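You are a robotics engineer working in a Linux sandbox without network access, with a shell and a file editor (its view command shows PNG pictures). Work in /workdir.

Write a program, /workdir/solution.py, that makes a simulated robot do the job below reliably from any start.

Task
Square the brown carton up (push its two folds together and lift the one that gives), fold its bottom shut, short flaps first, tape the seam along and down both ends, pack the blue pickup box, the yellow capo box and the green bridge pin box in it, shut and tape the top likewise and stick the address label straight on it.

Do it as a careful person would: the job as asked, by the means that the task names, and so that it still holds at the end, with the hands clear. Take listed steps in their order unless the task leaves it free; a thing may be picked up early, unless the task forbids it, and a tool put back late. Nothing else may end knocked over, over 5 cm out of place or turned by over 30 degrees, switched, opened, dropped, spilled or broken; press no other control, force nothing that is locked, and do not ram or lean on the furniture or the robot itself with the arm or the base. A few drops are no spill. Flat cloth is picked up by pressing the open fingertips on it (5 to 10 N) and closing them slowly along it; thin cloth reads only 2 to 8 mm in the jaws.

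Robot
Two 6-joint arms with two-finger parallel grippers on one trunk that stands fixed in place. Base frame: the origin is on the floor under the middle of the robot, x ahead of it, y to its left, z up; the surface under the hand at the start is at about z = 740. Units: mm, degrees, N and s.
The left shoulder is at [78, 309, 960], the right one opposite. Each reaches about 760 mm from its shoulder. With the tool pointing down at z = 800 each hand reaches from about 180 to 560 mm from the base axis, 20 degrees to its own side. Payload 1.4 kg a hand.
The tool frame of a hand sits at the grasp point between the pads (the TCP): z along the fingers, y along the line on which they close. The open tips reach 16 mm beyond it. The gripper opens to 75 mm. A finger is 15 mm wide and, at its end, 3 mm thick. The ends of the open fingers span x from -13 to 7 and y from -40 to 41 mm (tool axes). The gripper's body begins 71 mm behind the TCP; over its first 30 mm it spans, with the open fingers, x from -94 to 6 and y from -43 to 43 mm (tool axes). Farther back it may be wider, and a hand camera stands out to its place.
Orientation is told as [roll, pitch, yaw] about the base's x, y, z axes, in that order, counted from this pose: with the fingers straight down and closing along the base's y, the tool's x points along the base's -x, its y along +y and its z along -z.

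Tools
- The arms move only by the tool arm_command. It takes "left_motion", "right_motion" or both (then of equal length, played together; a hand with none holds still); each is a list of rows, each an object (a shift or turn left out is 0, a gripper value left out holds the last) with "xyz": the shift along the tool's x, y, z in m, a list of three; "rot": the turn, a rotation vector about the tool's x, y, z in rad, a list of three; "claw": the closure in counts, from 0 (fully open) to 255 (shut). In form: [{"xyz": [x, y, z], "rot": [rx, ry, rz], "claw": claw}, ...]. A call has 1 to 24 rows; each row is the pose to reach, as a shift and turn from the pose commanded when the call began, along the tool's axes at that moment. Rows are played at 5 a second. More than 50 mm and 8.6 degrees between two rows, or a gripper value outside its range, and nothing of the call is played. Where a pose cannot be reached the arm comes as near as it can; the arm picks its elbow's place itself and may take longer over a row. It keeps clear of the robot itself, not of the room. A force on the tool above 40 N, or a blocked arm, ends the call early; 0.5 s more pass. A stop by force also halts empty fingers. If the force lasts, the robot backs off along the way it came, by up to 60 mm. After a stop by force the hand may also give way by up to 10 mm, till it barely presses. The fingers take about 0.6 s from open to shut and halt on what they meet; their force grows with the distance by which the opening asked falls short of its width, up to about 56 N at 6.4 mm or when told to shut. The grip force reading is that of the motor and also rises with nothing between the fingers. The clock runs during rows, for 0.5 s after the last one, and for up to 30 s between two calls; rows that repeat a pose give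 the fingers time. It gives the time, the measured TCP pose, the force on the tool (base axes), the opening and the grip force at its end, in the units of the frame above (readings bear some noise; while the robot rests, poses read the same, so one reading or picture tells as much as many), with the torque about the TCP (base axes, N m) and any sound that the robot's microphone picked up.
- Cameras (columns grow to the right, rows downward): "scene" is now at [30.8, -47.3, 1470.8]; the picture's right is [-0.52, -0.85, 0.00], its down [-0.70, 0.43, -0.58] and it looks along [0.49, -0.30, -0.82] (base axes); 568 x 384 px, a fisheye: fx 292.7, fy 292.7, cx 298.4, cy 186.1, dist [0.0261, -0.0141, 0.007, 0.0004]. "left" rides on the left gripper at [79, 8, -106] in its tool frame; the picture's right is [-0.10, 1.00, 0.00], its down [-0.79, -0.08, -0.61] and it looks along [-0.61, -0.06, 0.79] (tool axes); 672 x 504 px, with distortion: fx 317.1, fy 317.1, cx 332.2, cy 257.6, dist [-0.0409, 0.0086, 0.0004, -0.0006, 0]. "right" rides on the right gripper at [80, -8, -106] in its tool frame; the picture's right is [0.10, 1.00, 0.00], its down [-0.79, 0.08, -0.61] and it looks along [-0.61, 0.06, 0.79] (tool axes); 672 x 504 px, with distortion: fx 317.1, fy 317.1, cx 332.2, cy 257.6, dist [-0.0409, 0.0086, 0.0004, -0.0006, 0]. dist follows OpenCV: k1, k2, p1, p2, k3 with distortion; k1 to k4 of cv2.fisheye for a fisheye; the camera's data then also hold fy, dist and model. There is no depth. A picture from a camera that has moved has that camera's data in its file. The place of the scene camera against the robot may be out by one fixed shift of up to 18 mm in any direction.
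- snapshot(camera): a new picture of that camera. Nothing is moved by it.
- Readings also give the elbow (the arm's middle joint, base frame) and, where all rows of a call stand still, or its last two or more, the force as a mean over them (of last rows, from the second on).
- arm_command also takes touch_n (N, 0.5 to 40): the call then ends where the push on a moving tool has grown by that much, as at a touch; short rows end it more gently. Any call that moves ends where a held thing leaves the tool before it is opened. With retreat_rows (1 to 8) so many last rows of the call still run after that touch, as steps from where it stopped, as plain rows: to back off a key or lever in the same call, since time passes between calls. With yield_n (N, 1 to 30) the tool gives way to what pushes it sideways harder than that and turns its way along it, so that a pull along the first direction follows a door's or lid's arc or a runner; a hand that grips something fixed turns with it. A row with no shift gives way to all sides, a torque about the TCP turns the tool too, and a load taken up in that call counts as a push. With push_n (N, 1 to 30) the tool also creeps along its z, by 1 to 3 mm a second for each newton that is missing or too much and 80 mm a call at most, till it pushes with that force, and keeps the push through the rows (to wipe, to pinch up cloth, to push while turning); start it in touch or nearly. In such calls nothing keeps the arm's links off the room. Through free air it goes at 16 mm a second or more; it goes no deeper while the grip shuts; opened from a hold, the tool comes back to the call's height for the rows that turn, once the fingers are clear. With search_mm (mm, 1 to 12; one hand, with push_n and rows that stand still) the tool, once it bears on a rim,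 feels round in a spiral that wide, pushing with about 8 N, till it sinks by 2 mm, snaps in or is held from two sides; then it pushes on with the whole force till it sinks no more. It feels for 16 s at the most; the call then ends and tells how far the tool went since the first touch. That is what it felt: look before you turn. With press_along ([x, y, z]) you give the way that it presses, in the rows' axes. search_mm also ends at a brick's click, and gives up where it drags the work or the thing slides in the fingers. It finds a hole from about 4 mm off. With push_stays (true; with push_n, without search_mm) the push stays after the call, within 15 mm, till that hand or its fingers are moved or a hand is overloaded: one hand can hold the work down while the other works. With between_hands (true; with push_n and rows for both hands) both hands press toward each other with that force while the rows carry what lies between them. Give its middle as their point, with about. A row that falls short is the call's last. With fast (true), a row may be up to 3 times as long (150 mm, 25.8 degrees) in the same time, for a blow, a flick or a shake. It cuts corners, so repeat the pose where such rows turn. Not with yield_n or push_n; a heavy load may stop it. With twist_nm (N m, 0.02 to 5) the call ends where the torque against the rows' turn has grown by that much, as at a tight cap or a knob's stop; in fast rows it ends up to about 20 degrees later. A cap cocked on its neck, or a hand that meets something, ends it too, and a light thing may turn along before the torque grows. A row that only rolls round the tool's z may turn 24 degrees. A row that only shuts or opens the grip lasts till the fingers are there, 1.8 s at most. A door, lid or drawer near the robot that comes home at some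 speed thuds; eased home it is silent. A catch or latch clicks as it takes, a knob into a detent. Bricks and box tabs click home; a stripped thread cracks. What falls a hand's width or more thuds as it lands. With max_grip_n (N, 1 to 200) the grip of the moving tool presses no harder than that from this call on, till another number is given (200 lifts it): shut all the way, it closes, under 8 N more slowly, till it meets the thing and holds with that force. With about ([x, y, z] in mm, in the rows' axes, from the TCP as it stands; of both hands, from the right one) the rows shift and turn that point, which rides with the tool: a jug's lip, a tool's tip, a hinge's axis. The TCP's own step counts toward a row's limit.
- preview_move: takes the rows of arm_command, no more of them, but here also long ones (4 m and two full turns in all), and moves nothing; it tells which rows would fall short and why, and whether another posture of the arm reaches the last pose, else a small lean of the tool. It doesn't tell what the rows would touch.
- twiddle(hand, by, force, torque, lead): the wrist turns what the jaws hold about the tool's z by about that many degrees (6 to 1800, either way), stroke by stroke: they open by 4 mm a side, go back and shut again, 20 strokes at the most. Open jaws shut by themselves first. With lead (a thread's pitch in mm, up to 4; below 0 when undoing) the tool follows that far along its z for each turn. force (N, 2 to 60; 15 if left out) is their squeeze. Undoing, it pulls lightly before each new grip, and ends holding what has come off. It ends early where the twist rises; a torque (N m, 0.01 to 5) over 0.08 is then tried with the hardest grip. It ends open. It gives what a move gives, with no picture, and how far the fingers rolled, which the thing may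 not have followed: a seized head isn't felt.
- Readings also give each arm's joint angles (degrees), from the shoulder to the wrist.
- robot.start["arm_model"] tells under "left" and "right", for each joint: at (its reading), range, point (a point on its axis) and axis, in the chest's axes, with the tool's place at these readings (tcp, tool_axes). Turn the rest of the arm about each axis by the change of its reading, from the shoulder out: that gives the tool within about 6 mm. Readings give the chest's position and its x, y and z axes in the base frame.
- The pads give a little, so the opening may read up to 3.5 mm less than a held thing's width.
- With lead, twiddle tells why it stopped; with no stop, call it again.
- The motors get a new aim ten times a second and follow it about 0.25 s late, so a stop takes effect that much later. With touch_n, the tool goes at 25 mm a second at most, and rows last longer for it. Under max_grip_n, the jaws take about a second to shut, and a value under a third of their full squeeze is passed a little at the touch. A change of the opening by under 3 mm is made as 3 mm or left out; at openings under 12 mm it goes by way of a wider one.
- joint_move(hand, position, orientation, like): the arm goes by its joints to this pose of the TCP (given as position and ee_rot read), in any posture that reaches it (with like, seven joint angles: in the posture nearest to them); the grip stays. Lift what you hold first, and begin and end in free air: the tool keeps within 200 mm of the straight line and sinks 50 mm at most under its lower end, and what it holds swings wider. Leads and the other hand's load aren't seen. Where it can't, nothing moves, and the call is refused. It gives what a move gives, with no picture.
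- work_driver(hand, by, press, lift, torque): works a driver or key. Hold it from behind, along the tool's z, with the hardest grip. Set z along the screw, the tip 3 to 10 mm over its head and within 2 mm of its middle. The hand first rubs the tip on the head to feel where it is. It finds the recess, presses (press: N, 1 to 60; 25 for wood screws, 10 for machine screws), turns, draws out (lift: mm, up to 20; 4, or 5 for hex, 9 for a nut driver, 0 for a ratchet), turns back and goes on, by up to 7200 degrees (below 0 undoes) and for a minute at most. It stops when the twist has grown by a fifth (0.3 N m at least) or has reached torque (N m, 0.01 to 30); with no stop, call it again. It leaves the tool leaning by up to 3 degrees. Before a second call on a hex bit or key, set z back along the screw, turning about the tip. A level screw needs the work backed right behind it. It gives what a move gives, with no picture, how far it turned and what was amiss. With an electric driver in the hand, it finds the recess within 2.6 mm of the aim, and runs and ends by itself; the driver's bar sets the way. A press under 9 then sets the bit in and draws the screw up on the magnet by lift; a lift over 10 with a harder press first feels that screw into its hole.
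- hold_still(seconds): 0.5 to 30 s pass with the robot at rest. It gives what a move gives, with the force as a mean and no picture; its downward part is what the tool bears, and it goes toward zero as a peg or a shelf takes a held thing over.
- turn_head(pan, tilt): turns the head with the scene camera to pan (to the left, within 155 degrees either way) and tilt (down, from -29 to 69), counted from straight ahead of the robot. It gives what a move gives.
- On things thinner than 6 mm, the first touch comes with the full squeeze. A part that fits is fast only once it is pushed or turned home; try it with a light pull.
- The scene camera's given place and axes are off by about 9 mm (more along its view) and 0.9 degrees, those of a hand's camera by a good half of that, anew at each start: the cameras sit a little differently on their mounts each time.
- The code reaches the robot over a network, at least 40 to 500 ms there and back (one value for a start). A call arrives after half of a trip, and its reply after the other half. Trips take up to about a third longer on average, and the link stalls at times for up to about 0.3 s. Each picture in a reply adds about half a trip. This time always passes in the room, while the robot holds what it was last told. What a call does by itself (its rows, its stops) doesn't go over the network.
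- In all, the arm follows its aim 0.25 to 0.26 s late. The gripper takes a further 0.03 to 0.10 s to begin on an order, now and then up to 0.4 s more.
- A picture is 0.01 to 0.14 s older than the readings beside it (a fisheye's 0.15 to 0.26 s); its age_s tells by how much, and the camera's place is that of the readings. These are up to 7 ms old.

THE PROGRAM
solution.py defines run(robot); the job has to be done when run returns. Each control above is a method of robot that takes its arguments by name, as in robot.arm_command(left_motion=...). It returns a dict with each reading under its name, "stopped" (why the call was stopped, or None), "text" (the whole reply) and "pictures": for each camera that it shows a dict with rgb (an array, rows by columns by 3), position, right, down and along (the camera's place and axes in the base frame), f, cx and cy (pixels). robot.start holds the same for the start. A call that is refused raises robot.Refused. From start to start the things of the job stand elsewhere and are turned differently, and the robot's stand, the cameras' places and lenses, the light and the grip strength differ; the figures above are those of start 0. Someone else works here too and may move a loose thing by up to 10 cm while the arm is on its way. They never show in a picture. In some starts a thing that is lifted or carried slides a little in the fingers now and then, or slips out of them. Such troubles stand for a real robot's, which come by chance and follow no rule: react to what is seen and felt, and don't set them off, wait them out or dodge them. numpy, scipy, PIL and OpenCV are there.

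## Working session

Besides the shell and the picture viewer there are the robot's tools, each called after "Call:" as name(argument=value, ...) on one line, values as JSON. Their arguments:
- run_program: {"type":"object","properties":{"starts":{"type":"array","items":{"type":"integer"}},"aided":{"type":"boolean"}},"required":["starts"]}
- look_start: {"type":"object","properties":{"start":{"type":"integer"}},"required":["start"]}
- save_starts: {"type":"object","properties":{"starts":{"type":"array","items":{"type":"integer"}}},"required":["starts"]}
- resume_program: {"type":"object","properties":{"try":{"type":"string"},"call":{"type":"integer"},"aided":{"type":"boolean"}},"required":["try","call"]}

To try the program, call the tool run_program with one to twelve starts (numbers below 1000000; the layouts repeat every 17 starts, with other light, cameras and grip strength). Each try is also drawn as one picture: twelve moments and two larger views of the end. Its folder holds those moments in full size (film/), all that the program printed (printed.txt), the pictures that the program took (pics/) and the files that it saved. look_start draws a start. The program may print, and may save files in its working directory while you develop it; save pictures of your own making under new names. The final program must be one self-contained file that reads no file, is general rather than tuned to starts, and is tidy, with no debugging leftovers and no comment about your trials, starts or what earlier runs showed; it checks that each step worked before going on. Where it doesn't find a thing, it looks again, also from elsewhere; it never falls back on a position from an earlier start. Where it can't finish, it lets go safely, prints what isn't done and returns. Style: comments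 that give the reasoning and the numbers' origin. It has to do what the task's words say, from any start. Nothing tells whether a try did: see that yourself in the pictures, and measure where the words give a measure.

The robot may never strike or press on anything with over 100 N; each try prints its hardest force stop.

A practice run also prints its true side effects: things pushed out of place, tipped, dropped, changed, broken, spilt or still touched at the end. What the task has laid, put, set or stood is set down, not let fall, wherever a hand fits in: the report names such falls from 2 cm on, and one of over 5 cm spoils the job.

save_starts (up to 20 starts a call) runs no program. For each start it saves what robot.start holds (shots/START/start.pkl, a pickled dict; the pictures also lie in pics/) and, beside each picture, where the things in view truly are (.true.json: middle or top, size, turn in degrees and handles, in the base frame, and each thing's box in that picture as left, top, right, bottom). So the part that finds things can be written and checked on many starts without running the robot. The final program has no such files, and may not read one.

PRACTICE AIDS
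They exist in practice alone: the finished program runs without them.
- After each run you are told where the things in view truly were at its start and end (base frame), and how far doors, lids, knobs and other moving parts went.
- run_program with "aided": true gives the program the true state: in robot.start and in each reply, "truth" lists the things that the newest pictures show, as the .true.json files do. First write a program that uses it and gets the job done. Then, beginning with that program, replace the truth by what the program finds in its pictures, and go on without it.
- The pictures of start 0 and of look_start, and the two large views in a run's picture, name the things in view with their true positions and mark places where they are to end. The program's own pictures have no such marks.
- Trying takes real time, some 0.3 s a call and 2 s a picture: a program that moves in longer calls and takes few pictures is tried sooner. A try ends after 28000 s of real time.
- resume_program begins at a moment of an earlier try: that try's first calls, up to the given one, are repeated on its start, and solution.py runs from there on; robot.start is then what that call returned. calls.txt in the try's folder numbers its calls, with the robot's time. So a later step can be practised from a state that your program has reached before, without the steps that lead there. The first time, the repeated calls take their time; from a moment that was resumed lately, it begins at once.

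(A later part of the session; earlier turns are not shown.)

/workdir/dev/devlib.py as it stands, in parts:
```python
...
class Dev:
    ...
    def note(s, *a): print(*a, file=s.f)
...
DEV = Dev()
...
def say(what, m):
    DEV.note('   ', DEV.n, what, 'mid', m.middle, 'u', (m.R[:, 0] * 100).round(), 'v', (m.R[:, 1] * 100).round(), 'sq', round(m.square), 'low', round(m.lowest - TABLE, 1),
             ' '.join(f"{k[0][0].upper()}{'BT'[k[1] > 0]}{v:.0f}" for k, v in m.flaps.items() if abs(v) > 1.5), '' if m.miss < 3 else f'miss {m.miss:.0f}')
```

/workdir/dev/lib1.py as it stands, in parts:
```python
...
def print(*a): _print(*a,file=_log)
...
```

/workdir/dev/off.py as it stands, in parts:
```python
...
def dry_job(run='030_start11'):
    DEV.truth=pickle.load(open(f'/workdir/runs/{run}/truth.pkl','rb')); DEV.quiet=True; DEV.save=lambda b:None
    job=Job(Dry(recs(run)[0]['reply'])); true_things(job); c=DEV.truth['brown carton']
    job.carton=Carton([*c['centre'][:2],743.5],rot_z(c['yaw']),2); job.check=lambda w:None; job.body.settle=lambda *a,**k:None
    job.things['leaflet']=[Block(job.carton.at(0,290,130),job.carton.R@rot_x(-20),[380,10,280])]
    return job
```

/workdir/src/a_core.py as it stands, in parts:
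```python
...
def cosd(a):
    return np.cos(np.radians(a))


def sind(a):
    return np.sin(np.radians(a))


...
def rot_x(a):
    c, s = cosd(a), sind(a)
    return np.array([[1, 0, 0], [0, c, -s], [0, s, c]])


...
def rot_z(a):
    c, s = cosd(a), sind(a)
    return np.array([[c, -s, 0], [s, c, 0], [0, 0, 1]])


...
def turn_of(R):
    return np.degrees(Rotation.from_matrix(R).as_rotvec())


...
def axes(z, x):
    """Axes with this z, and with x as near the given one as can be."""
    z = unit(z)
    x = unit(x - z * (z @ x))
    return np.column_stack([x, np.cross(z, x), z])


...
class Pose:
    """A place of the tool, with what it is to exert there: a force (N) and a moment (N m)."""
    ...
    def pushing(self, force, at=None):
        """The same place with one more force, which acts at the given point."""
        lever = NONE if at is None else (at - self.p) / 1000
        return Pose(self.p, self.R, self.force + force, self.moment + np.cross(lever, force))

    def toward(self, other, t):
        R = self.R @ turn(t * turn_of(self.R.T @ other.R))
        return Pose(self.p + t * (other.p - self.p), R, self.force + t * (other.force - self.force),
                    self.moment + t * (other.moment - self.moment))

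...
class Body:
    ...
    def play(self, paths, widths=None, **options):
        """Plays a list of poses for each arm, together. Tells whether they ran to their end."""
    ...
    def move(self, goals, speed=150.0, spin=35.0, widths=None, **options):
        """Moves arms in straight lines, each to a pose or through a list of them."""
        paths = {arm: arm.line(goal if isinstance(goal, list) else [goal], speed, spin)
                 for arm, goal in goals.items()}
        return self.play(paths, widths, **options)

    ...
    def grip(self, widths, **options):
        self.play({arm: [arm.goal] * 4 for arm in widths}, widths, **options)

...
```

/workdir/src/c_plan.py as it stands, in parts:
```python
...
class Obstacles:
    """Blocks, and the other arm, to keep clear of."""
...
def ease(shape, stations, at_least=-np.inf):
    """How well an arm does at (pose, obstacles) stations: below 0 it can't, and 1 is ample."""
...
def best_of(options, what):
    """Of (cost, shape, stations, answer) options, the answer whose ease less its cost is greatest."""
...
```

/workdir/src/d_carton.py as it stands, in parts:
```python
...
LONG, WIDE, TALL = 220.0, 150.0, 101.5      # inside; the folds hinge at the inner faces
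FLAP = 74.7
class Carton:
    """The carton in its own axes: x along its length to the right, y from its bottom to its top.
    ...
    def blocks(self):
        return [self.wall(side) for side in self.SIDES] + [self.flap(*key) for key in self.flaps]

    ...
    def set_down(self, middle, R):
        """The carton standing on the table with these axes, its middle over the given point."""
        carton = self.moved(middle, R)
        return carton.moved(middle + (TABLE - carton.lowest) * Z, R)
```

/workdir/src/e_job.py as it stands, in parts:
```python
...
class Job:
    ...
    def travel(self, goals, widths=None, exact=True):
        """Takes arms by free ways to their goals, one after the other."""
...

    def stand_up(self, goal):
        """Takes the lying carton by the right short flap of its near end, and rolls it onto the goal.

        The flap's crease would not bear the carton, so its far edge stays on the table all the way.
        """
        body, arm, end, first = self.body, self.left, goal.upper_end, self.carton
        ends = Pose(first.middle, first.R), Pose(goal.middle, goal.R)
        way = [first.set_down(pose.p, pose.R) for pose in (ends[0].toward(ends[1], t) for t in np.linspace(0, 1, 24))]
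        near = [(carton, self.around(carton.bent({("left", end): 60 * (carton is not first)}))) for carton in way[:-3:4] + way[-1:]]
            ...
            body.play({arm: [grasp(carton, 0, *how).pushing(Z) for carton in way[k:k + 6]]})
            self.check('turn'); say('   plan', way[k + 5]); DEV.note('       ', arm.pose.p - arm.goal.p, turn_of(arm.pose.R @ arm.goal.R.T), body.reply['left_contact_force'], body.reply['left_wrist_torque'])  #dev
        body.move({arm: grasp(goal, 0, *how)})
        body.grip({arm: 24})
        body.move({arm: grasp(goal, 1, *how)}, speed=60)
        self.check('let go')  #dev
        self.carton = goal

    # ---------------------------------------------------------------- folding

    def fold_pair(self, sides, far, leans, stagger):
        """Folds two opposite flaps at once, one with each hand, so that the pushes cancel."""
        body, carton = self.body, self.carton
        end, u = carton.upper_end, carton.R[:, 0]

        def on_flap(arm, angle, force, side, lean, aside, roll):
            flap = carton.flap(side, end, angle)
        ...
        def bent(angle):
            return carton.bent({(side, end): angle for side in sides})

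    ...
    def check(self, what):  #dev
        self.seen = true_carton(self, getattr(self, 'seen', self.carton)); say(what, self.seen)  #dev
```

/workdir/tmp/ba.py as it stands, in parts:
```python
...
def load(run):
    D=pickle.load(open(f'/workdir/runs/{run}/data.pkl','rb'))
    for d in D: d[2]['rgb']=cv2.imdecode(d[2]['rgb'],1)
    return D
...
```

```bash
cd /workdir && cat dev/devlib.py dev/b.py dev/off.py dev/py dev/lg.sh; cat src/b_view.py; cat tmp/dbg1.py
```

```text
import os, time, warnings
warnings.simplefilter('ignore')
np.set_printoptions(precision=1, suppress=True, linewidth=200)
class Dev:
    """development hooks: logging, state saving for resume"""
    def __init__(s):
        s.f = open('log.txt', 'w', buffering=1) if os.path.exists('.link') else None
        s.n = 0; s.truth = {}; s.states = {}; s.pics = []; s.keep = False; s.t0 = time.time(); s.quiet = False
    def note(s, *a): print(*a, file=s.f)
    def hook(s, robot):
        dev = s
        class Proxy:
            start = robot.start; Refused = robot.Refused
            def __getattr__(p, name):
                def g(**kw):
                    dev.n += 1; r = getattr(robot, name)(**kw); dev.eat(r); return r
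                return g
        s.eat(robot.start); return Proxy()
    def eat(s, r):
        for t in r.get('truth', []): s.truth[t['name']] = dict(t, n=s.n)
    def moved(s, b, paths):
        r = b.reply
        if r['stopped']: s.note(s.n, 'STOP', r['stopped'], [l for l in r['text'].split('\n') if ':' not in l[:30] or 'short' in l][:3])
        extra = [l for l in r['text'].split('\n') if any(w in l for w in ('sound', 'heard', 'short', 'clear of'))]
        if extra: s.note(s.n, 'TEXT', extra)
        if not s.quiet:
            for a in paths: s.note(s.n, a.name[0], 'goal', a.goal.p, 'err', a.pose.p - a.goal.p, turn_of(a.pose.R @ a.goal.R.T), 'F', a.goal.force, r[a.name + '_contact_force'], 'w', a.width)
        s.save(b)
    def save(s, b):
        s.states[s.n] = pickle.dumps(dict(head=b.head, truth=s.truth, extra=getattr(s, 'extra', None), arms=[{k: (('P', v.__dict__) if isinstance(v, Pose) else v) for k, v in a.__dict__.items()} for a in b.arms]))
        pickle.dump(s.states, open('states.pkl', 'wb'))
    def restore(s, b):
        if RESUME is None: return False
        import base64
        s.n = RESUME[0]; d = pickle.loads(base64.b64decode(RESUME[1])); b.head = d['head']; s.truth = {**d['truth'], **s.truth}; s.extra = d['extra']
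        for a, v in zip(b.arms, d['arms']):
            for k, x in v.items(): setattr(a, k, Pose(**x[1]) if isinstance(x, tuple) and isinstance(x[0], str) else x)
        return True
    def looked(s, b, cam, r):
        c = r['pictures'][cam]; k = 1 if cam == 'scene' else -1
        cv2.imwrite(f'v{s.n:03d}{cam[0]}.jpg', c['rgb'][::k, ::k, ::-1], [1, 93])
        d = dict(c); d['rgb'] = cv2.imencode('.png', c['rgb'])[1]
        pickle.dump(dict(n=s.n, cam=cam, pic=d, reply={k: v for k, v in b.reply.items() if k not in ('pictures', 'truth', 'text')}, truth=r.get('truth'),
                         cal=([(a.offset, a.shift, a.camera) for a in b.arms], b.head)), open(f'p{s.n:03d}.pkl', 'wb'))
    def chose(s, what, e, score):
        shape, st, ans = s.best; txt = ''
        if e < 0.5:
            k = int(np.argmin([ease(shape, [x]) for x in st])); txt = f'station {k}/{len(st)} ' + why(st[k][1], shape, st[k][0])
        s.note('choose', what, round(e, 2), round(score, 2), [x for x in ans if np.ndim(x) == 0] if isinstance(ans, tuple) else '', txt)
    def state(s, what=''):
        o = []
        for n, t in s.truth.items():
            if t['n'] < s.n - 2: continue
            if n == 'brown carton': o.insert(0, f"C{t['centre']} y{t['yaw']} t{t['tilt']}")
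            elif n.startswith('brown carton') and 'now' in t: o.append(''.join(w[0] for w in n.split()[2:]).upper() + f"={t['now']:.0f}")
        s.note('   ', s.n, what, ' '.join(o[:1] + sorted(o[1:])))
def why(obs,shape,pose):
    points, radii = shape.spheres(pose)
    out = abs((points - obs.p[:, None]) @ obs.R) - obs.half[:, None]
    gap = (np.linalg.norm(np.maximum(out, 0), axis=2) + np.minimum(out.max(2), 0))-radii-shape.want
    b,k=np.unravel_index(gap.argmin(),gap.shape)
    return f"room {shape.arm.room(pose):.0f} q {shape.arm.joints_for(pose).round()} gap {gap.min():.1f} block {b} {obs.p[b]} ball {shape.balls[k] if k<len(shape.balls) else k-len(shape.balls)}"
RESUME = None
DEV = Dev()
CAL11 = dict(left=([-0.15, 0.24, 0.18, 1.57, -0.64, -1.6], [3.6, -3.4, 0]), right=([0.29, -0.44, 0.44, 2.22, 1.09, -1.27], [8.06, -1.5, 0]))
def true_things(job):
    T = DEV.truth
    for n in ('blue pickup box', 'yellow capo box', 'green bridge pin box', 'label feeder', 'red tape gun'):
        if n in T: job.things[n] = [Block(T[n]['centre'], rot_z(T[n]['yaw']), T[n]['size'])]
    if 'red tape gun' in T:
        g = job.things['red tape gun'][0]
        job.things['red tape gun'] = [Block(g.at(-90, -18), g.R, [126, 30, 40]), Block(g.at(30, 15), g.R, [88, 88, 58]), Block(g.at(100, -35), g.R @ rot_z(-25), [115, 40, 58])]
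def dev_job(robot):
    job = Job(DEV.hook(robot)); b = job.body
    if not DEV.restore(b):
        for a in b.arms: a.offset, a.shift = map(np.array, CAL11[a.name])
        b.start_afresh()
        b.take(b.robot.turn_head(pan=-15, tilt=55))
        b.play({a: a.swing(a.goal, stowed(a)) for a in b.arms}); b.look('scene')
        DEV.truth.update({'red tape gun': dict(centre=[420, -524, 769], size=[307, 125, 58], yaw=2, n=0), 'label feeder': dict(centre=[610, 99, 777], size=[120, 118, 75], yaw=-85, n=0)})
    true_things(job); job.things['leaflet'] = [Block([675, -206, 873], rot_z(-86) @ rot_x(-20), [380, 10, 280])]
    return job
def true_carton(job, like):
    """the carton as the truth has it (hinge pivots give the axes)"""
    job.body.look('scene'); T = DEV.truth; c = T['brown carton']
    fresh = {k[13:]: t for k, t in T.items() if k.startswith('brown carton ') and t['n'] >= DEV.n - 1}
    a = next((t['now'] if k != 'back wall' else 180 - t['now'] for k, t in fresh.items() if k.endswith('wall')), like.square)
    flaps = {**like.flaps, **{(k.split()[0], 1 if 'top' in k else -1): t['now'] for k, t in fresh.items() if k.endswith('flap')}}
    def model(x): return Carton(x[:3], turn(x[3:]) @ like.R, a, flaps)
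    def res(x):
        m = model(x); r = [m.wall('front').p - c['centre']] if c['n'] >= DEV.n - 1 else []
        for k, t in fresh.items():
            if k.endswith('wall'): r.append(m.wall(k.split()[0]).p - t['centre'])
            elif k.endswith('flap'): r.append(m.flap(k.split()[0], 1 if 'top' in k else -1).p - t['centre'])
        return np.r_[np.ravel(r), x[3:] * 1e-3]
    s = least_squares(res, np.r_[like.p, 0, 0, 0]); m = model(s.x); m.miss = abs(s.fun).max(); return m
def say(what, m):
    DEV.note('   ', DEV.n, what, 'mid', m.middle, 'u', (m.R[:, 0] * 100).round(), 'v', (m.R[:, 1] * 100).round(), 'sq', round(m.square), 'low', round(m.lowest - TABLE, 1),
             ' '.join(f"{k[0][0].upper()}{'BT'[k[1] > 0]}{v:.0f}" for k, v in m.flaps.items() if abs(v) > 1.5), '' if m.miss < 3 else f'miss {m.miss:.0f}')
# b.py [run call] < experiment : build solution.py from src/*.py + dev hooks + the experiment on stdin
import sys,pickle,glob,base64
lib=''.join(open(f).read() for f in sorted(glob.glob('/workdir/src/*.py')))+open('/workdir/dev/devlib.py').read()
if len(sys.argv)>2:
    h=pickle.load(open(f'/workdir/runs/{sys.argv[1]}/states.pkl','rb')); n=int(sys.argv[2])
    lib=lib.replace('RESUME = None',f'RESUME = ({n}, {base64.b64encode(h[n])!r})')
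open('/workdir/solution.py','w').write(lib+sys.stdin.read())
# offline helper: from off import *  (library + loaders of saved pictures)
import glob,sys
exec(''.join(open(f).read() for f in sorted(glob.glob('/workdir/src/*.py')))+open('/workdir/dev/devlib.py').read())
class Fake:
    def __init__(s,reply): s.start=reply
def recs(run): return [pickle.load(open(f,'rb')) for f in sorted(glob.glob(f'/workdir/runs/{run}/p[0-9]*.pkl'))]
def view_of(d,b=None,cal=False):
    b=b or Body(Fake(d['reply'])); b.take(d['reply'])
    if cal:
        for a,c in zip(b.arms,d['cal'][0]): a.offset,a.shift,a.camera=c
        b.head=d['cal'][1]
    p=dict(d['pic']); p['rgb']=cv2.imdecode(p['rgb'],1); return View(p,b,d['cam'])
class Dry:
    """a robot that goes exactly where it is told"""
    class Refused(Exception): pass
    def __init__(s,reply):
        s.start=s.r=dict(reply,stopped=None,text='',pictures={}); s.rows=0
        s.pose={h:Pose(reply[h+'_position'],rpy(*reply[h+'_ee_rot'])) for h in('left','right')}
    def arm_command(s,**k):
        s.r=dict(s.r)
        for h in s.pose:
            if h+'_motion' in k:
                m=k[h+'_motion'][-1]; P=s.pose[h]; P=s.pose[h]=Pose(P.p+P.R@m['xyz']*1000,P.R@turn(np.degrees(m['rot']))); n=len(k[h+'_motion'])
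                s.r[h+'_position']=P.p; s.r[h+'_ee_rot']=Rotation.from_matrix(P.R@np.diag([-1.,1,-1])).as_euler('xyz',degrees=True)
                if 'claw' in m: s.r[h+'_grip_width']=75*(1-m['claw']/255)
        s.rows+=n; return s.r
def dry_job(run='030_start11'):
    DEV.truth=pickle.load(open(f'/workdir/runs/{run}/truth.pkl','rb')); DEV.quiet=True; DEV.save=lambda b:None
    job=Job(Dry(recs(run)[0]['reply'])); true_things(job); c=DEV.truth['brown carton']
    job.carton=Carton([*c['centre'][:2],743.5],rot_z(c['yaw']),2); job.check=lambda w:None; job.body.settle=lambda *a,**k:None
    job.things['leaflet']=[Block(job.carton.at(0,290,130),job.carton.R@rot_x(-20),[380,10,280])]
    return job
#!/bin/bash
PYTHONPATH=$PYTHONPATH:/workdir/dev exec python "$@"
#!/bin/bash
# lg.sh [n] [width] [dir]
D=${3:-$(/workdir/dev/short.sh)}; sed 's/[A-Z][BT]F=-\?[01] //g; s/[A-Z][BT]F=-\?[01]$//; s/goal \[[^]]*\] //; s/  */ /g; s/\[ /[/g; s/\. / /g; s/ \]/]/g' $D/log.txt | tail -n ${1:-40} | cut -c1-${2:-130}; tail -5 $D/printed.txt


# ----------------------------------------------------------------- cameras

def finger_points(width, side):
    """Corners of one finger in the tool frame: a wedge from its thin end to its root."""
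    return np.array([[x, side * (width / 2 + y), z]
                     for z, xs, ys in ((TIP, (-8, 7), (0, 3)), (-62, (-80, 7), (0, 33)))
                     for x in xs for y in ys])


PALM = np.array(list(itertools.product((-94, 10), (-48, 48), (-95, -62))), float)


class View:
    """A picture with the true place of its camera."""

    def __init__(self, picture, body, camera):
        self.rgb, self.name, self.body = picture["rgb"], camera, body
        self.K = np.array([[picture["f"], 0, picture["cx"]], [0, picture["fy"], picture["cy"]], [0, 0, 1]])
        self.dist, self.fisheye = np.array(picture["dist"], float), picture["model"] == "fisheye"
        u, _, v = np.linalg.svd(np.column_stack([picture["right"], picture["down"], picture["along"]]))
        self.given = Pose(picture["position"], u @ v)
        self.arm = {"left": body.left, "right": body.right}.get(camera)
        if self.arm:
            self.q, self.width = self.arm.q, self.arm.width
            if self.arm.camera is None:
                tool = self.arm.chain(self.q)[2]
                self.arm.camera = (tool.R.T @ (self.given.p - tool.p), tool.R.T @ self.given.R)
        self.place()

    def place(self, play=np.zeros(6)):
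        """Works out the camera's pose from the calibration; play is this picture's own error."""
        if self.arm:
            carrier, (p, R) = self.arm.pose_at(self.q + play), self.arm.camera
        else:
            carrier, (p, R) = Pose(self.given.p + 3 * play[:3], self.given.R @ turn(play[3:] / 4)), self.body.head
        self.p, self.R = carrier.p + carrier.R @ p, carrier.R @ R

    def rays(self, pixels):
        """Unit directions of pixels, in the camera's axes."""
        undistort = cv2.fisheye.undistortPoints if self.fisheye else cv2.undistortPoints
        flat = undistort(np.array(pixels, float).reshape(-1, 1, 2), self.K, self.dist)[:, 0]
        rays = np.column_stack([flat, np.ones(len(flat))])
        return rays / np.linalg.norm(rays, axis=1, keepdims=True)

    def lens(self, v):
        """Pixels of points given in the camera's axes."""
        k = self.dist
        if self.fisheye:
            r = np.hypot(v[..., 0], v[..., 1]) + 1e-9
            a = np.arctan2(r, v[..., 2])
            s = a * (1 + k[0] * a ** 2 + k[1] * a ** 4 + k[2] * a ** 6 + k[3] * a ** 8) / r
            x, y = v[..., 0] * s, v[..., 1] * s
        else:
            depth = np.maximum(v[..., 2], 0.3 * np.linalg.norm(v, axis=-1))
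            a, b = v[..., 0] / depth, v[..., 1] / depth
            r = a * a + b * b
            s = 1 + k[0] * r + k[1] * r ** 2 + k[4] * r ** 3
            x = a * s + 2 * k[2] * a * b + k[3] * (r + 2 * a * a)
            y = b * s + k[2] * (r + 2 * b * b) + 2 * k[3] * a * b
        return np.stack([self.K[0, 0] * x + self.K[0, 2], self.K[1, 1] * y + self.K[1, 2]], -1)

    def pixels(self, points):
        return self.lens((points - self.p) @ self.R)

    def clear(self):
        """Mask of the pixels that the camera's own hand leaves free."""
        mask = np.full(self.rgb.shape[:2], 255, np.uint8)
        if self.arm:
            p, R = self.arm.camera
            for part in (PALM, finger_points(self.width, 1), finger_points(self.width, -1)):
                hull = cv2.convexHull(self.lens((part - p) @ R).astype(np.int32))
                cv2.fillConvexPoly(mask, hull, 0)
            mask = cv2.erode(mask, np.ones((21, 21), np.uint8))
        return mask


# ------------------------------------------------------------- calibration
# The hands are up to 6 degrees and 2 cm from where they are read. Nearly all of that is fixed for
# a start: a zero error in each joint, a shift of each arm, and the seats of the cameras. These are
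# the values that make the same spots of the room agree in pictures from many postures.

def common_spots(views):
    """Spots seen in three or more pictures: each sighting's picture, spot and ray."""
    sift, found = cv2.SIFT_create(2500, contrastThreshold=0.015, enable_precise_upscale=True), []
    for view in views:
        keys, marks = sift.detectAndCompute(cv2.cvtColor(view.rgb, cv2.COLOR_RGB2GRAY), view.clear())
        pixels = np.round([key.pt for key in keys], 2)
        found.append((pixels, view.rays(pixels), np.sqrt(marks / marks.sum(1, keepdims=True))))
    parent = {}

    def root(a):
        while parent.setdefault(a, a) != a:
            a = parent[a]
        return a

    for i, j in itertools.combinations(range(len(views)), 2):
        (pix_a, ray_a, mark_a), (pix_b, ray_b, mark_b) = found[i], found[j]
        if not (views[i].arm or views[j].arm):
            continue
        alike = mark_a @ mark_b.T
        a, b = np.arange(len(alike)), alike.argmax(1)
        best, mutual = alike[a, b], alike.argmax(0)[b] == a
        alike[a, b] = 0
        normal = np.cross(ray_a @ views[i].R.T, views[j].p - views[i].p)
        miss = abs((normal * (ray_b[b] @ views[j].R.T)).sum(1)) / np.linalg.norm(normal, axis=1)
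        # Lowe's ratio of 0.8, and rays that meet within what the uncalibrated arms allow.
        keep = mutual & (1 - best < 0.64 * (1 - alike.max(1))) & (miss < 0.25)
        a, b = a[keep], b[keep]
        if len(a) < 15:
            continue
        agree = cv2.findEssentialMat(ray_a[a, :2] / ray_a[a, 2:], ray_b[b, :2] / ray_b[b, 2:], np.eye(3),
                                     cv2.RANSAC, 0.995, 1.2 / 317, maxIters=300)[1]
        if agree is not None and agree.sum() >= 15:
            for m, n in zip(a[agree[:, 0] > 0], b[agree[:, 0] > 0]):
                parent[root((i, *pix_a[m]))] = root((j, *pix_b[n]))
    groups = {}
    for sighting in parent:
        groups.setdefault(root(sighting), []).append(sighting)
    groups = [g for g in groups.values() if len({s[0] for s in g}) == len(g) >= 3]
    if len(groups) < 100:
        raise Trouble("the cameras see too little to calibrate the arms")
    picture = np.array([s[0] for g in groups for s in g])
    spot = np.array([k for k, g in enumerate(groups) for _ in g])
    rays = np.array([views[s[0]].rays(s[1:])[0] for g in groups for s in g])
    return picture, spot, rays


def calibrate(body, views):
    """Bundle adjustment of the arms' and cameras' errors. Returns the spots and their miss in pixels."""
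    picture, spot, rays = common_spots(views)
    n, m = len(views), spot.max() + 1
    seats = [arm.camera for arm in body.arms]
    # Expected sizes: joint zeros, arm shift, camera seat (mm, degrees); scene camera; play per picture.
    spread = np.r_[[.4, .4, .4, 3, 3, 3, 10, 10, 10, 3, 3, 3, .35, .35, .35] * 2,
                   [9, 9, 9, .6, .6, .6], [.1, .1, .1, .2, .2, .2] * n]

    def cameras(x):
        for arm, (p, R), e in zip(body.arms, seats, x[:30].reshape(2, 15)):
            arm.offset, arm.shift, arm.camera = e[:6], e[6:9], (p + e[9:12], R @ turn(e[12:]))
        body.head = (x[30:33], turn(x[33:36]))
        for view, play in zip(views, x[36:].reshape(n, 6)):
            view.place(play)
        return np.array([view.p for view in views]), np.array([view.R for view in views])

    def total(index, size, values):
        out = np.zeros((size,) + values.shape[1:])
        np.add.at(out, index, values)
        return out

    x = np.zeros(len(spread))
    P, R = cameras(x)
    across = np.stack([np.cross(rays, Y), np.cross(rays, np.cross(rays, Y))], 1)
    across *= 317 / np.linalg.norm(across, axis=2, keepdims=True)       # a miss then counts in pixels
    way = np.einsum("nij,nj->ni", R[picture], rays)
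    guess = P[picture] + way * np.clip((TABLE + 40 - P[picture, 2]) / np.minimum(way[:, 2], -.1), 100, 900)[:, None]
    off_ray = 1.01 * np.eye(3) - way[:, :, None] * way[:, None]
    spots = np.linalg.solve(total(spot, m, off_ray), total(spot, m, off_ray @ guess[..., None]))[..., 0]
    for scale in (30, 20, 10, 5, 3, 2, 1, 1, .7, .7, .7, .7):           # ever less is forgiven
        chain = np.zeros((n, 6, len(x)))
        for k in range(42):     # the pictures' own errors don't interact, so six trials serve them all
            step = np.zeros(len(x))
            step[k if k < 36 else slice(k, None, 6)] = 1e-2
            P2, R2 = cameras(x + step)
            rate = np.hstack([P2 - P, np.radians(turn_of(R2 @ R.transpose(0, 2, 1)))]) / 1e-2
            chain[np.arange(n), :, k if k < 36 else k + 6 * np.arange(n)] = rate
        chain = chain.reshape(6 * n, -1)
        v = spots[spot] - P[picture]
        far = np.linalg.norm(v, axis=1)[:, None, None]
        world = across @ R[picture].transpose(0, 2, 1)
        miss = world @ v[..., None] / far
        by_spot = (world - miss * v[:, None] / far) / far
        by_camera = np.concatenate([-by_spot, by_spot @ cross_matrix(v)], 2)
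        weight = 2 / (scale ** 2 + (miss ** 2).sum(1, keepdims=True))
        spot_t, camera_t = (weight * by_spot).transpose(0, 2, 1), (weight * by_camera).transpose(0, 2, 1)
        inverse = np.linalg.inv(total(spot, m, spot_t @ by_spot) + 1e-5 * np.eye(3))
        pull = total(spot, m, spot_t @ miss)
        link = np.zeros((n, 6, m, 3))
        link[picture, :, spot] = camera_t @ by_spot
        linked = np.einsum("cpi,pij->cpj", link.reshape(6 * n, m, 3), inverse).reshape(6 * n, -1)
        link = link.reshape(6 * n, -1)
        normal = -linked @ link.T           # the spots are eliminated (Schur complement)
        for i, block in enumerate(total(picture, n, camera_t @ by_camera)):
            normal[6 * i:6 * i + 6, 6 * i:6 * i + 6] += block
        slope = total(picture, n, camera_t @ miss).ravel() - linked @ pull.ravel()
        step = -np.linalg.solve(chain.T @ normal @ chain + np.diag(spread ** -2), chain.T @ slope + x / spread ** 2)
        x = x + step
        spots = spots - (inverse @ (pull + (link.T @ chain @ step).reshape(m, 3, 1)))[..., 0]
        P, R = cameras(x)
    DEV.note('calib', x[:36].round(2).tolist(), 'play', x[36:].reshape(n, 6).std(0).round(2), m, np.bincount(picture))  #dev
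    return spots, np.median(np.linalg.norm(miss, axis=1))


def aimed(eye, target, roll, arm):
    """The pose at which a hand camera at the eye has the target just clear of the fingertips."""
    R = axes(np.subtract(target, eye), -Z) @ rot_z(roll) @ rot_y(20)
    return Pose(eye - R @ [80, -8 * arm.side, -106], R)


# Eye, target and roll of the pictures for the calibration: all at least 20 cm above the table, toward
# the printed things on it, with the wrists turned every way.
SURVEY = {
    "left": [((230, 330, 1090), (560, 200, 740), 45), ((200, 200, 1000), (600, 60, 760), -10),
             ((250, 250, 1130), (560, 0, 760), -60), ((300, 200, 1060), (520, -150, 760), -20),
             ((300, 100, 1080), (440, 100, 740), -35), ((230, 30, 1080), (560, 20, 740), 25),
             ((260, 100, 1110), (540, -120, 760), 40), ((200, 30, 1020), (620, -120, 780), 75),
             ((220, 120, 980), (640, -100, 800), 10)],
    "right": [((230, -480, 1080), (560, -400, 740), -45), ((200, -330, 1000), (600, -220, 780), 10),
              ((240, -380, 1100), (560, -180, 760), 55), ((300, -280, 1060), (520, 60, 760), 20),
              ((290, -100, 1080), (460, 60, 740), 35), ((220, -80, 1060), (560, -140, 760), -25),
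              ((260, -180, 1110), (540, 20, 760), -40), ((200, -100, 1020), (620, -60, 780), -75),
              ((220, -200, 980), (640, -80, 800), -10)]}
from off import *
job=dry_job(); job.things={}; job.travel=lambda *a:1/0
for x0,x1,y,yaw in ((300,300,-240,-90),(340,340,-240,-90),(385,385,-240,-85),(385,340,-200,-85),(420,360,-200,-85),(450,380,-200,-85),(530,380,-200,-85),(450,420,-200,-85),(385,360,-110,-85),(385,360,-300,-85),(385,360,-240,-70),(500,380,-240,-113)):
    DEV.note=lambda *a: a[0]=='choose' and print(x0,x1,y,yaw,*a[2:])
    c=job.carton=Carton([x0,y,743.5],rot_z(yaw),85)
    try: job.stand_up(c.set_down(np.array([x1,y,0.]),rot_z(max(yaw,-90))@rot_x(-90)))
    except (Trouble,ZeroDivisionError) as e: pass
```

```bash
cd /workdir && ls runs | tail -20; ls runs/037_start11; ls runs/037_start11/film; ls start0 start0/pics; ls shots | head -30
```

```text
029_start10
029_start11
029_start3
030_start0
030_start1
030_start10
030_start11
030_start2
030_start3
030_start4
030_start5
031_start11
032_start11
033_start11
034_start11
035_start11
036_start11
037_start11
038_start11
039_start11
calls.txt
film
film.png
log.txt
p003.pkl
p012.pkl
p014.pkl
p016.pkl
p018.pkl
p020.pkl
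p023.pkl
p030.pkl
p032.pkl
p034.pkl
p036.pkl
p039.pkl
p047.pkl
p049.pkl
p051.pkl
p053.pkl
p061.pkl
p063.pkl
p065.pkl
p067.pkl
pics
printed.txt
solution.py
states.pkl
v003s.jpg
v012s.jpg
v014s.jpg
v016s.jpg
v018s.jpg
v020s.jpg
v023s.jpg
v030s.jpg
v032s.jpg
v034s.jpg
v036s.jpg
v039s.jpg
v047s.jpg
v049s.jpg
v051s.jpg
v053s.jpg
v061s.jpg
v063s.jpg
v065s.jpg
v067s.jpg
00_0s.png
01_12s.png
02_30s.png
03_40s.png
04_47s.png
05_63s.png
06_72s.png
07_87s.png
08_99s.png
09_109s.png
10_120s.png
11_125s.png
start0:
pics

start0/pics:
000_left.json
000_left.png
000_right.json
000_right.png
000_scene.json
000_scene.png
0
1
10
11
12
13
14
15
16
2
3
4
5
6
7
8
9
```

View /workdir/runs/037_start11/film.png

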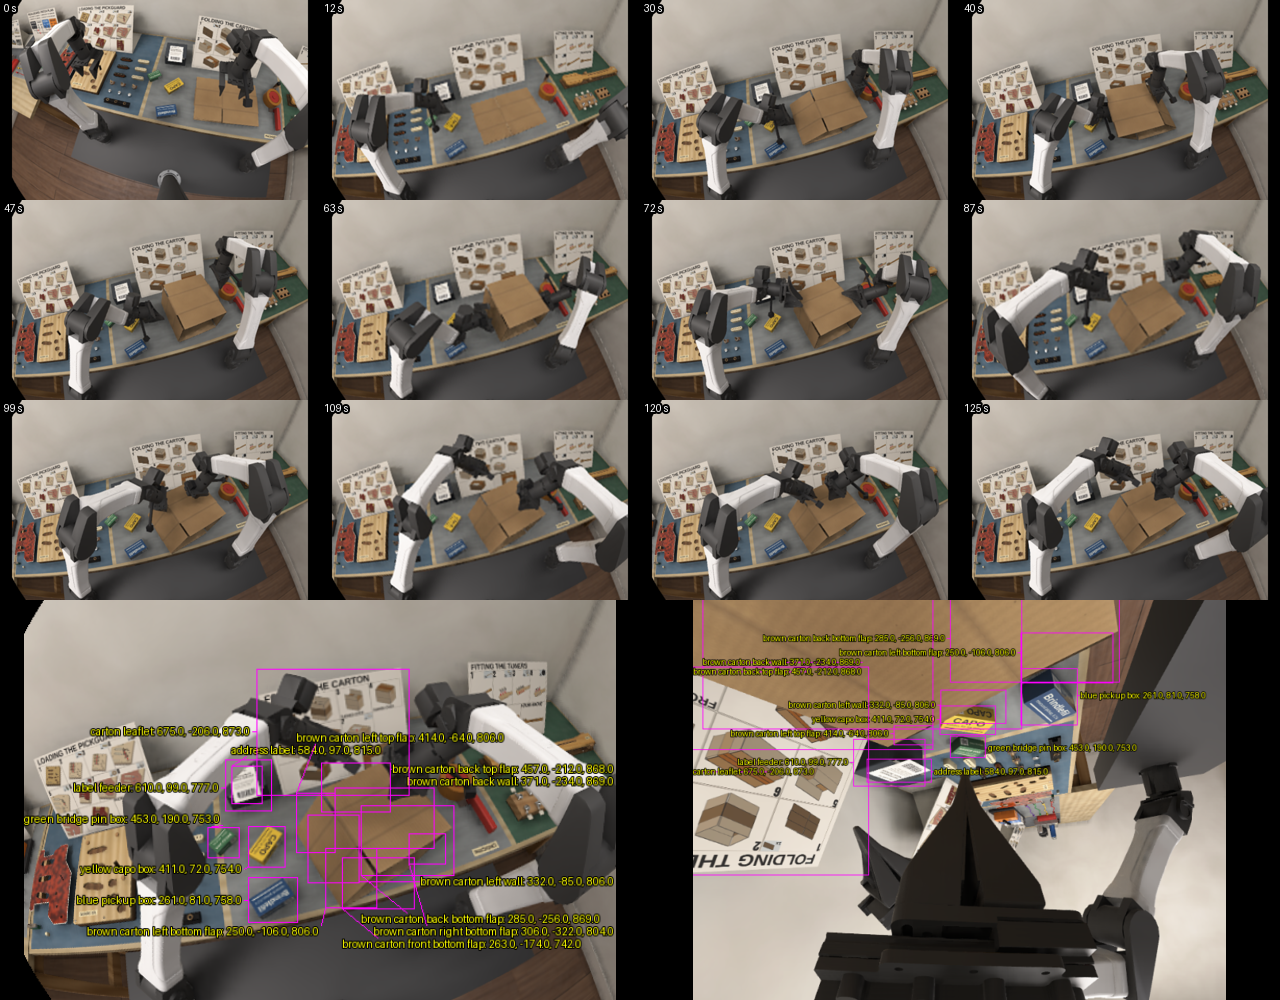

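View /workdir/start0/pics/000_scene.png

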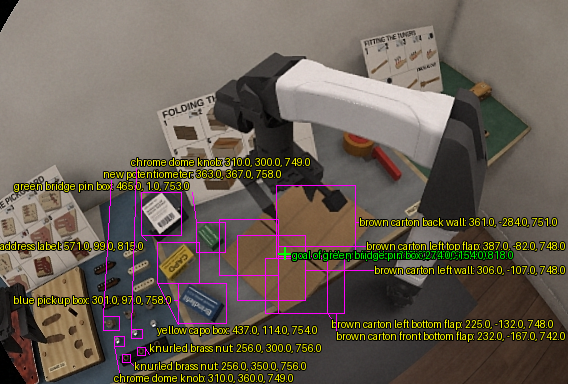

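```bash
cd /workdir
python - <<'E'
import re
s=open('src/e_job.py').read()
a=s.index('    def stand_up(self, goal):'); b=s.index('    # ---------------------------------------------------------------- folding')
new='''    def stand_up(self, goal, ahead=25):
        """Takes the lying carton by the upper flap of its near end, and rolls it onto the goal.

        The flap's crease would not bear the carton, so its far edge stays on the table all the way.
        """
        body, arm, end, first = self.body, self.left, goal.upper_end, self.carton
        side = "back" if first.R[2, 2] > 0 else "front"
        ends = Pose(first.middle, first.R), Pose(goal.middle, goal.R)
        way = []
        for t in np.linspace(0, 1, 25):
            pose = ends[0].toward(ends[1], t)
            way.append(first.set_down(pose.p, pose.R).bent({(side, end): -ahead * min(1, 3 * t, 4 * (1 - t))}))
        near = [(carton, Obstacles([b for some in self.things.values() for b in some] + carton.blocks()[:4] +
                                   [carton.flap(*key) for key in carton.flaps if key != (side, end)])) for carton in way[::4]]

        def grasp(carton, back, slant, along, depth):
            flap, u = carton.flap(side, end), carton.R[:, 0]
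            inward = -end * flap.R[:, 1]
            return Pose(flap.p + along * u + (depth - FLAP / 2 - back * (depth + 22)) * inward - back * 10 * u,
                        axes(cosd(slant) * u + sind(slant) * inward, inward))

        shape = self.shape(arm, 24)
        how = best_of([(abs(how[1] + 20) / 150 + (14 - how[2]) / 30 + abs(how[0] - 30) / 60, shape,
                        [(grasp(carton, 0, *how), around) for carton, around in near] +
                        [(grasp(carton, 1, *how), around) for carton, around in (near[0], near[-1])], how)
                       for how in itertools.product((15, 22, 30, 40, 50), (-20, -40, -60), (14, 8))], "hold a flap")
        self.travel({arm: grasp(first, 1, *how)}, {arm: 30})
        body.move({arm: grasp(first, 0, *how)}, speed=50)
        self.check('in')  #dev
        body.grip({arm: 0})
        self.check('gripped')  #dev
        DEV.note('width', arm.width)  #dev
        for k in range(1, 25, 4):
            body.play({arm: [grasp(carton, 0, *how).pushing(Z) for carton in way[k:k + 4]]})
            self.check('turn'); say('   plan', way[k + 3]); DEV.note('       ', arm.pose.p - arm.goal.p, turn_of(arm.pose.R @ arm.goal.R.T))  #dev
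        body.move({arm: grasp(goal, 0, *how)})
        body.grip({arm: 24})
        body.move({arm: grasp(goal, 1, *how)}, speed=60)
        self.check('let go')  #dev
        self.carton = goal

'''
open('src/e_job.py','w').write(s[:a]+new+s[b:])
E
sed -i 's/def say(what, m):/def say(what, m):\n    m.miss = getattr(m, "miss", 0)/' dev/devlib.py
dev/py tmp/dbg1.py 2>&1 | cut -c1-200
```

```text
300 300 -240 -90 -10.95 -11.2 [15, -20, 14] station 7/9 room 3 q [ 89.  49. 126. -85. 104. -90.] gap -69.3 block 1 [ 20.   0. 875.] ball 1
340 340 -240 -90 -9.6 -9.85 [15, -20, 14] station 7/9 room 3 q [ 83.  49. 125. -85.  98. -90.] gap -61.2 block 1 [ 20.   0. 875.] ball 1
385 385 -240 -85 -5.23 -5.48 [15, -20, 14] station 7/9 room 8 q [ 79.  51. 119. -80.  99. -90.] gap -35.0 block 1 [ 20.   0. 875.] ball 1
385 340 -200 -85 -5.49 -5.74 [15, -20, 14] station 7/9 room 1 q [ 78.  48. 129. -87.  98. -90.] gap -36.6 block 1 [ 20.   0. 875.] ball 1
420 360 -200 -85 -0.75 -1.0 [15, -20, 14] station 7/9 room 3 q [ 72.  49. 127. -85.  92. -90.] gap -8.1 block 1 [ 20.   0. 875.] ball 1
450 380 -200 -85 0.18 -0.08 [22, -40, 14] station 7/9 room 2 q [ 70.  49. 127. -86.  97. -90.] gap -0.4 block 2 [   0.    0. 1000.] ball 5
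530 380 -200 -85 1.0 0.8 [30, -20, 8] 
450 420 -200 -85 0.18 -0.08 [22, -40, 14] station 7/9 room 2 q [ 70.  49. 127. -86.  97. -90.] gap -0.4 block 2 [   0.    0. 1000.] ball 5
385 360 -110 -85 -6.33 -6.58 [15, -20, 14] station 7/9 room -17 q [  74.   45.  150. -105.   94.  -90.] gap -41.6 block 1 [ 20.   0. 875.] ball 1
385 360 -300 -85 -5.02 -5.27 [15, -20, 14] station 7/9 room 19 q [ 80.  58. 101. -69. 100. -90.] gap -33.7 block 2 [   0.    0. 1000.] ball 5
385 360 -240 -70 -9.0 -9.25 [15, -20, 14] station 7/9 room 20 q [ 84.  58. 100. -68. 119. -90.] gap -57.6 block 1 [ 20.   0. 875.] ball 1
500 380 -240 -113 0.56 0.3 [22, -40, 14] 
```

```bash
cd /workdir && cat > tmp/dbg1.py <<'E'
from off import *
job=dry_job(); job.things={}; job.travel=lambda *a:1/0
for y in (-120,-200,-280):
  for x0 in (330,370,410):
    o=[]
    for yaw in (-100,-115,-130,-145):
        DEV.note=lambda *a: a[0]=='choose' and o.append(f'{yaw}:{a[2]:5.1f} {a[4]} {a[5][8:12]}')
        c=job.carton=Carton([x0,y,743.5],rot_z(yaw),85)
        try: job.stand_up(c.set_down(np.array([max(x0,380),y,0.]),rot_z(-85)@rot_x(-90)))
        except (Trouble,ZeroDivisionError) as e: pass
    print(x0,y,' | '.join(o))
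E
dev/py tmp/dbg1.py 2>&1 | cut -c1-200
python - <<'E'
import json,glob
for s in range(17):
    T={}
    for f in glob.glob(f'/workdir/shots/{s}/pics/*.true.json'):
        d=json.load(open(f)); d=d if isinstance(d,list) else d.get('things',d)
        for t in d: T[t['name']]=t
    def g(n): 
        t=T.get(n); return '-' if not t else f"({t['centre'][0]:.0f},{t['centre'][1]:.0f},{t.get('yaw',0):.0f})"
    print(s,*[k+g(n) for k,n in (('C','brown carton'),('B','blue pickup box'),('Y','yellow capo box'),('G','green bridge pin box'),('F','label feeder'),('gun','red tape gun'),('L','carton leaflet'))])
E
```

```text
330 -120 -100: -8.1 [15, -20, 14] 7/9  | -115: -2.8 [15, -20, 14] 7/9  | -130: -2.0 [15, -20, 14] 7/9  | -145: -1.7 [30, -20, 14] 7/9 
370 -120 -100: -3.2 [15, -20, 14] 7/9  | -115: -2.1 [15, -20, 14] 7/9  | -130: -1.4 [15, -20, 14] 7/9  | -145: -1.2 [40, -60, 14] 7/9 
410 -120 -100: -1.7 [22, -20, 14] 7/9  | -115: -1.5 [15, -20, 14] 7/9  | -130: -0.7 [15, -20, 14] 7/9  | -145: -0.5 [40, -60, 14] 7/9 
330 -200 -100: -6.7 [15, -60, 14] 7/9  | -115: -1.3 [15, -20, 14] 7/9  | -130: -1.0 [15, -20, 14] 7/9  | -145: -0.5 [22, -20, 14] 7/9 
370 -200 -100: -1.6 [15, -60, 14] 7/9  | -115: -1.1 [30, -20, 14] 7/9  | -130: -0.5 [15, -20, 14] 7/9  | -145:  0.0 [22, -20, 8] 7/9 
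410 -200 -100: -0.5 [22, -20, 14] 6/9  | -115: -0.5 [15, -20, 14] 7/9  | -130: -0.3 [22, -40, 14] 7/9  | -145:  0.2 [30, -20, 14] 7/9 
330 -280 -100: -5.9 [15, -60, 14] 7/9  | -115: -0.5 [15, -20, 14] 0/9  | -130: -0.1 [22, -20, 8] 7/9  | -145:  0.4 [22, -40, 14] 7/9 
370 -280 -100: -0.7 [15, -60, 14] 6/9  | -115:  0.0 [22, -20, 8] 0/9  | -130:  0.1 [22, -40, 14] 7/9  | -145:  0.6 [30, -60, 14] 
410 -280 -100:  0.2 [22, -60, 8] 7/9  | -115:  0.1 [22, -60, 8] 7/9  | -130:  0.5 [22, -60, 8]  | -145:  0.1 [22, -60, 8] 7/9 
0 C(316,-141,-73) B(301,97,33) Y(437,114,108) G(465,1,-165) F- gun- L-
1 C- B(223,50,-92) Y(308,50,-89) G(411,80,-6) F- gun- L-
2 C(414,-90,-88) B(367,196,-94) Y(480,97,-87) G(575,79,-49) F- gun- L-
3 C(345,-100,-76) B(238,213,-95) Y(369,104,-88) G(474,131,139) F- gun- L-
4 C(376,-22,-88) B(379,268,-40) Y(353,153,-171) G(542,133,-126) F- gun- L-
5 C(351,-13,-79) B(277,197,-77) Y(381,208,-127) G(529,238,121) F- gun- L-
6 C(501,-102,-91) B(381,182,156) Y(551,184,-86) G(416,75,-168) F- gun- L-
7 C(533,-175,-90) B(392,131,-91) Y(533,129,176) G(631,43,80) F- gun- L-
8 C(323,-242,-78) B(277,-5,-31) Y(439,60,36) G(404,-56,-5) F- gun- L-
9 C(299,-197,-92) B(211,-10,137) Y(297,115,-56) G(393,60,-94) F- gun- L-
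10 C(533,-158,-113) B(406,75,-62) Y(536,53,124) G(639,43,71) F- gun- L-
11 C(386,-157,-86) B(261,81,111) Y(411,72,136) G(453,190,128) F- gun- L-
12 C(431,-73,-81) B(359,181,-84) Y(439,126,-92) G(531,121,115) F- gun- L-
13 C(409,-154,-91) B(358,119,36) Y(583,-3,-87) G(501,22,-139) F- gun- L-
14 C- B(295,3,-89) Y(406,24,98) G(549,9,3) F- gun- L-
15 C(468,-122,-87) B(350,36,-111) Y(468,64,122) G(558,87,-106) F- gun- L-
16 C(455,-85,-79) B(288,241,101) Y(369,109,133) G(414,230,-61) F- gun- L-
```

```bash
cd /workdir && cat > tmp/scan1.py <<'E'
from off import *
job=dry_job(); job.things={}; arm=job.left; shape=job.shape(arm,24)
def short(carton, back, slant, along, depth, bend):
    flap = carton.flap("left", -1, -bend); down=-np.sign(first.flap("left",-1).R[2,0])
    inward, below = flap.R[:, 1], down * flap.R[:, 0]
    return Pose(flap.p + along * below + (depth - FLAP / 2 - back * (depth + 22)) * inward, axes(cosd(slant) * inward + sind(slant) * below, below))
def long_(carton, back, slant, along, depth, bend):
    flap, u = carton.flap('back', -1, -bend), carton.R[:, 0]; inward = flap.R[:, 1]
    return Pose(flap.p + along * u + (depth - FLAP / 2 - back * (depth + 22)) * inward, axes(cosd(slant) * u + sind(slant) * inward, inward))
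for name,g,side,hows in (('short',short,'left',list(itertools.product((10,20,30,40,50,60,75),(-40,-20,0,20,40),(12,)))),('long',long_,'back',list(itertools.product((15,22,30,40,50),(-20,-50),(12,))))):
  for bend in (0,20,40):
    print(name,bend)
    for x0,y in ((310,-230),(370,-110),(370,-230),(420,-150)):
        o=[]
        for yaw in (-80,-95,-110,-125,-140):
            first=Carton([x0,y,743.5],rot_z(yaw),88)
            ob=Obstacles(first.blocks()[:4]+[first.flap(*k) for k in first.flaps if k!=(side,-1)])
            e=[(ease(shape,[(g(first,b,*h,bend),ob) for b in (0,1)]),h) for h in hows]
            b=max(e,key=lambda t:t[0]); o.append(f'{yaw}:{b[0]:5.1f} {b[1][0]:2d},{b[1][1]:3d}')
        print('  ',x0,y,' | '.join(o))
E
dev/py tmp/scan1.py
```

```text
short 0
   310 -230 -80: -4.8 75,-20 | -95: -2.3 75,-40 | -110: -0.5 75,-40 | -125:  0.0 30,-40 | -140:  0.6 20,-40
   370 -110 -80: -1.1 75,-40 | -95: -0.5 75,-40 | -110:  0.6 20,-40 | -125:  0.6 20,-40 | -140:  0.6 20,-40
   370 -230 -80: -0.5 75,-40 | -95: -0.5 75,-40 | -110: -0.0 60,-40 | -125:  0.6 10,-40 | -140:  0.6 10,-40
   420 -150 -80: -0.5 75,-40 | -95:  0.4 30,-40 | -110:  0.6 10,-40 | -125:  0.6 20,-40 | -140:  0.6 10,-40
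short 20
   310 -230 -80: -3.0 75,-40 | -95: -3.9 75,-20 | -110: -0.5 75,-40 | -125:  1.0 20,  0 | -140:  1.0 20,  0
   370 -110 -80: -1.1 75,-40 | -95: -0.5 75,-40 | -110:  0.6 30,-40 | -125:  0.9 20,  0 | -140:  1.0 10,-40
   370 -230 -80: -0.5 75,-40 | -95: -0.5 75,-40 | -110:  1.0 20,  0 | -125:  1.0 20,  0 | -140:  1.0 10,-40
   420 -150 -80: -0.5 75,-40 | -95:  0.8 20,  0 | -110:  1.0 20,  0 | -125:  1.0 20,  0 | -140:  1.0 10,-40
short 40
   310 -230 -80: -7.0 75,-40 | -95: -0.4 75,-40 | -110:  1.0 20,-40 | -125:  1.0 10,-40 | -140:  1.0 10,-40
   370 -110 -80: -0.4 75,-40 | -95:  1.0 40,-40 | -110:  1.0 30,-40 | -125:  1.0 10,-40 | -140:  1.0 10,-40
   370 -230 -80: -0.4 75,-40 | -95:  1.0 20,-40 | -110:  1.0 20,-40 | -125:  1.0 10,-40 | -140:  1.0 10,-40
   420 -150 -80:  1.0 20,-40 | -95:  1.0 20,-40 | -110:  1.0 20,-40 | -125:  1.0 10,-40 | -140:  1.0 10,-40
long 0
   310 -230 -80:-12.0 15,-20 | -95:-10.9 15,-20 | -110: -3.9 15,-50 | -125: -0.9 15,-20 | -140: -0.5 15,-20
   370 -110 -80: -9.4 15,-20 | -95: -5.2 15,-20 | -110: -2.4 15,-20 | -125: -1.7 15,-50 | -140: -1.3 30,-50
   370 -230 -80: -8.8 15,-20 | -95: -3.6 15,-50 | -110: -0.5 15,-20 | -125: -0.5 15,-20 | -140: -0.0 22,-50
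   420 -150 -80: -2.5 15,-20 | -95: -0.9 22,-20 | -110: -1.1 15,-20 | -125: -0.6 15,-20 | -140: -0.2 30,-50
long 20
   310 -230 -80:-10.5 15,-20 | -95: -5.0 15,-50 | -110:  0.1 22,-50 | -125:  1.0 22,-20 | -140:  1.0 22,-20
   370 -110 -80: -1.8 15,-50 | -95:  0.9 30,-50 | -110:  1.0 40,-20 | -125:  1.0 22,-20 | -140:  1.0 50,-20
   370 -230 -80: -5.1 15,-50 | -95:  0.6 15,-50 | -110:  1.0 22,-20 | -125:  1.0 22,-20 | -140:  1.0 22,-20
   420 -150 -80:  0.9 15,-20 | -95:  1.0 22,-20 | -110:  1.0 22,-20 | -125:  1.0 22,-20 | -140:  1.0 40,-20
long 40
   310 -230 -80: -6.6 15,-20 | -95: -1.4 15,-50 | -110:  1.0 15,-20 | -125:  1.0 15,-20 | -140:  1.0 22,-20
   370 -110 -80:  1.0 15,-50 | -95:  1.0 15,-20 | -110:  1.0 15,-20 | -125:  1.0 15,-20 | -140:  1.0 50,-20
   370 -230 -80: -1.4 15,-50 | -95:  1.0 15,-20 | -110:  1.0 15,-20 | -125:  1.0 15,-20 | -140:  1.0 22,-20
   420 -150 -80:  1.0 15,-20 | -95:  1.0 15,-20 | -110:  1.0 15,-20 | -125:  1.0 15,-20 | -140:  1.0 50,-20
```

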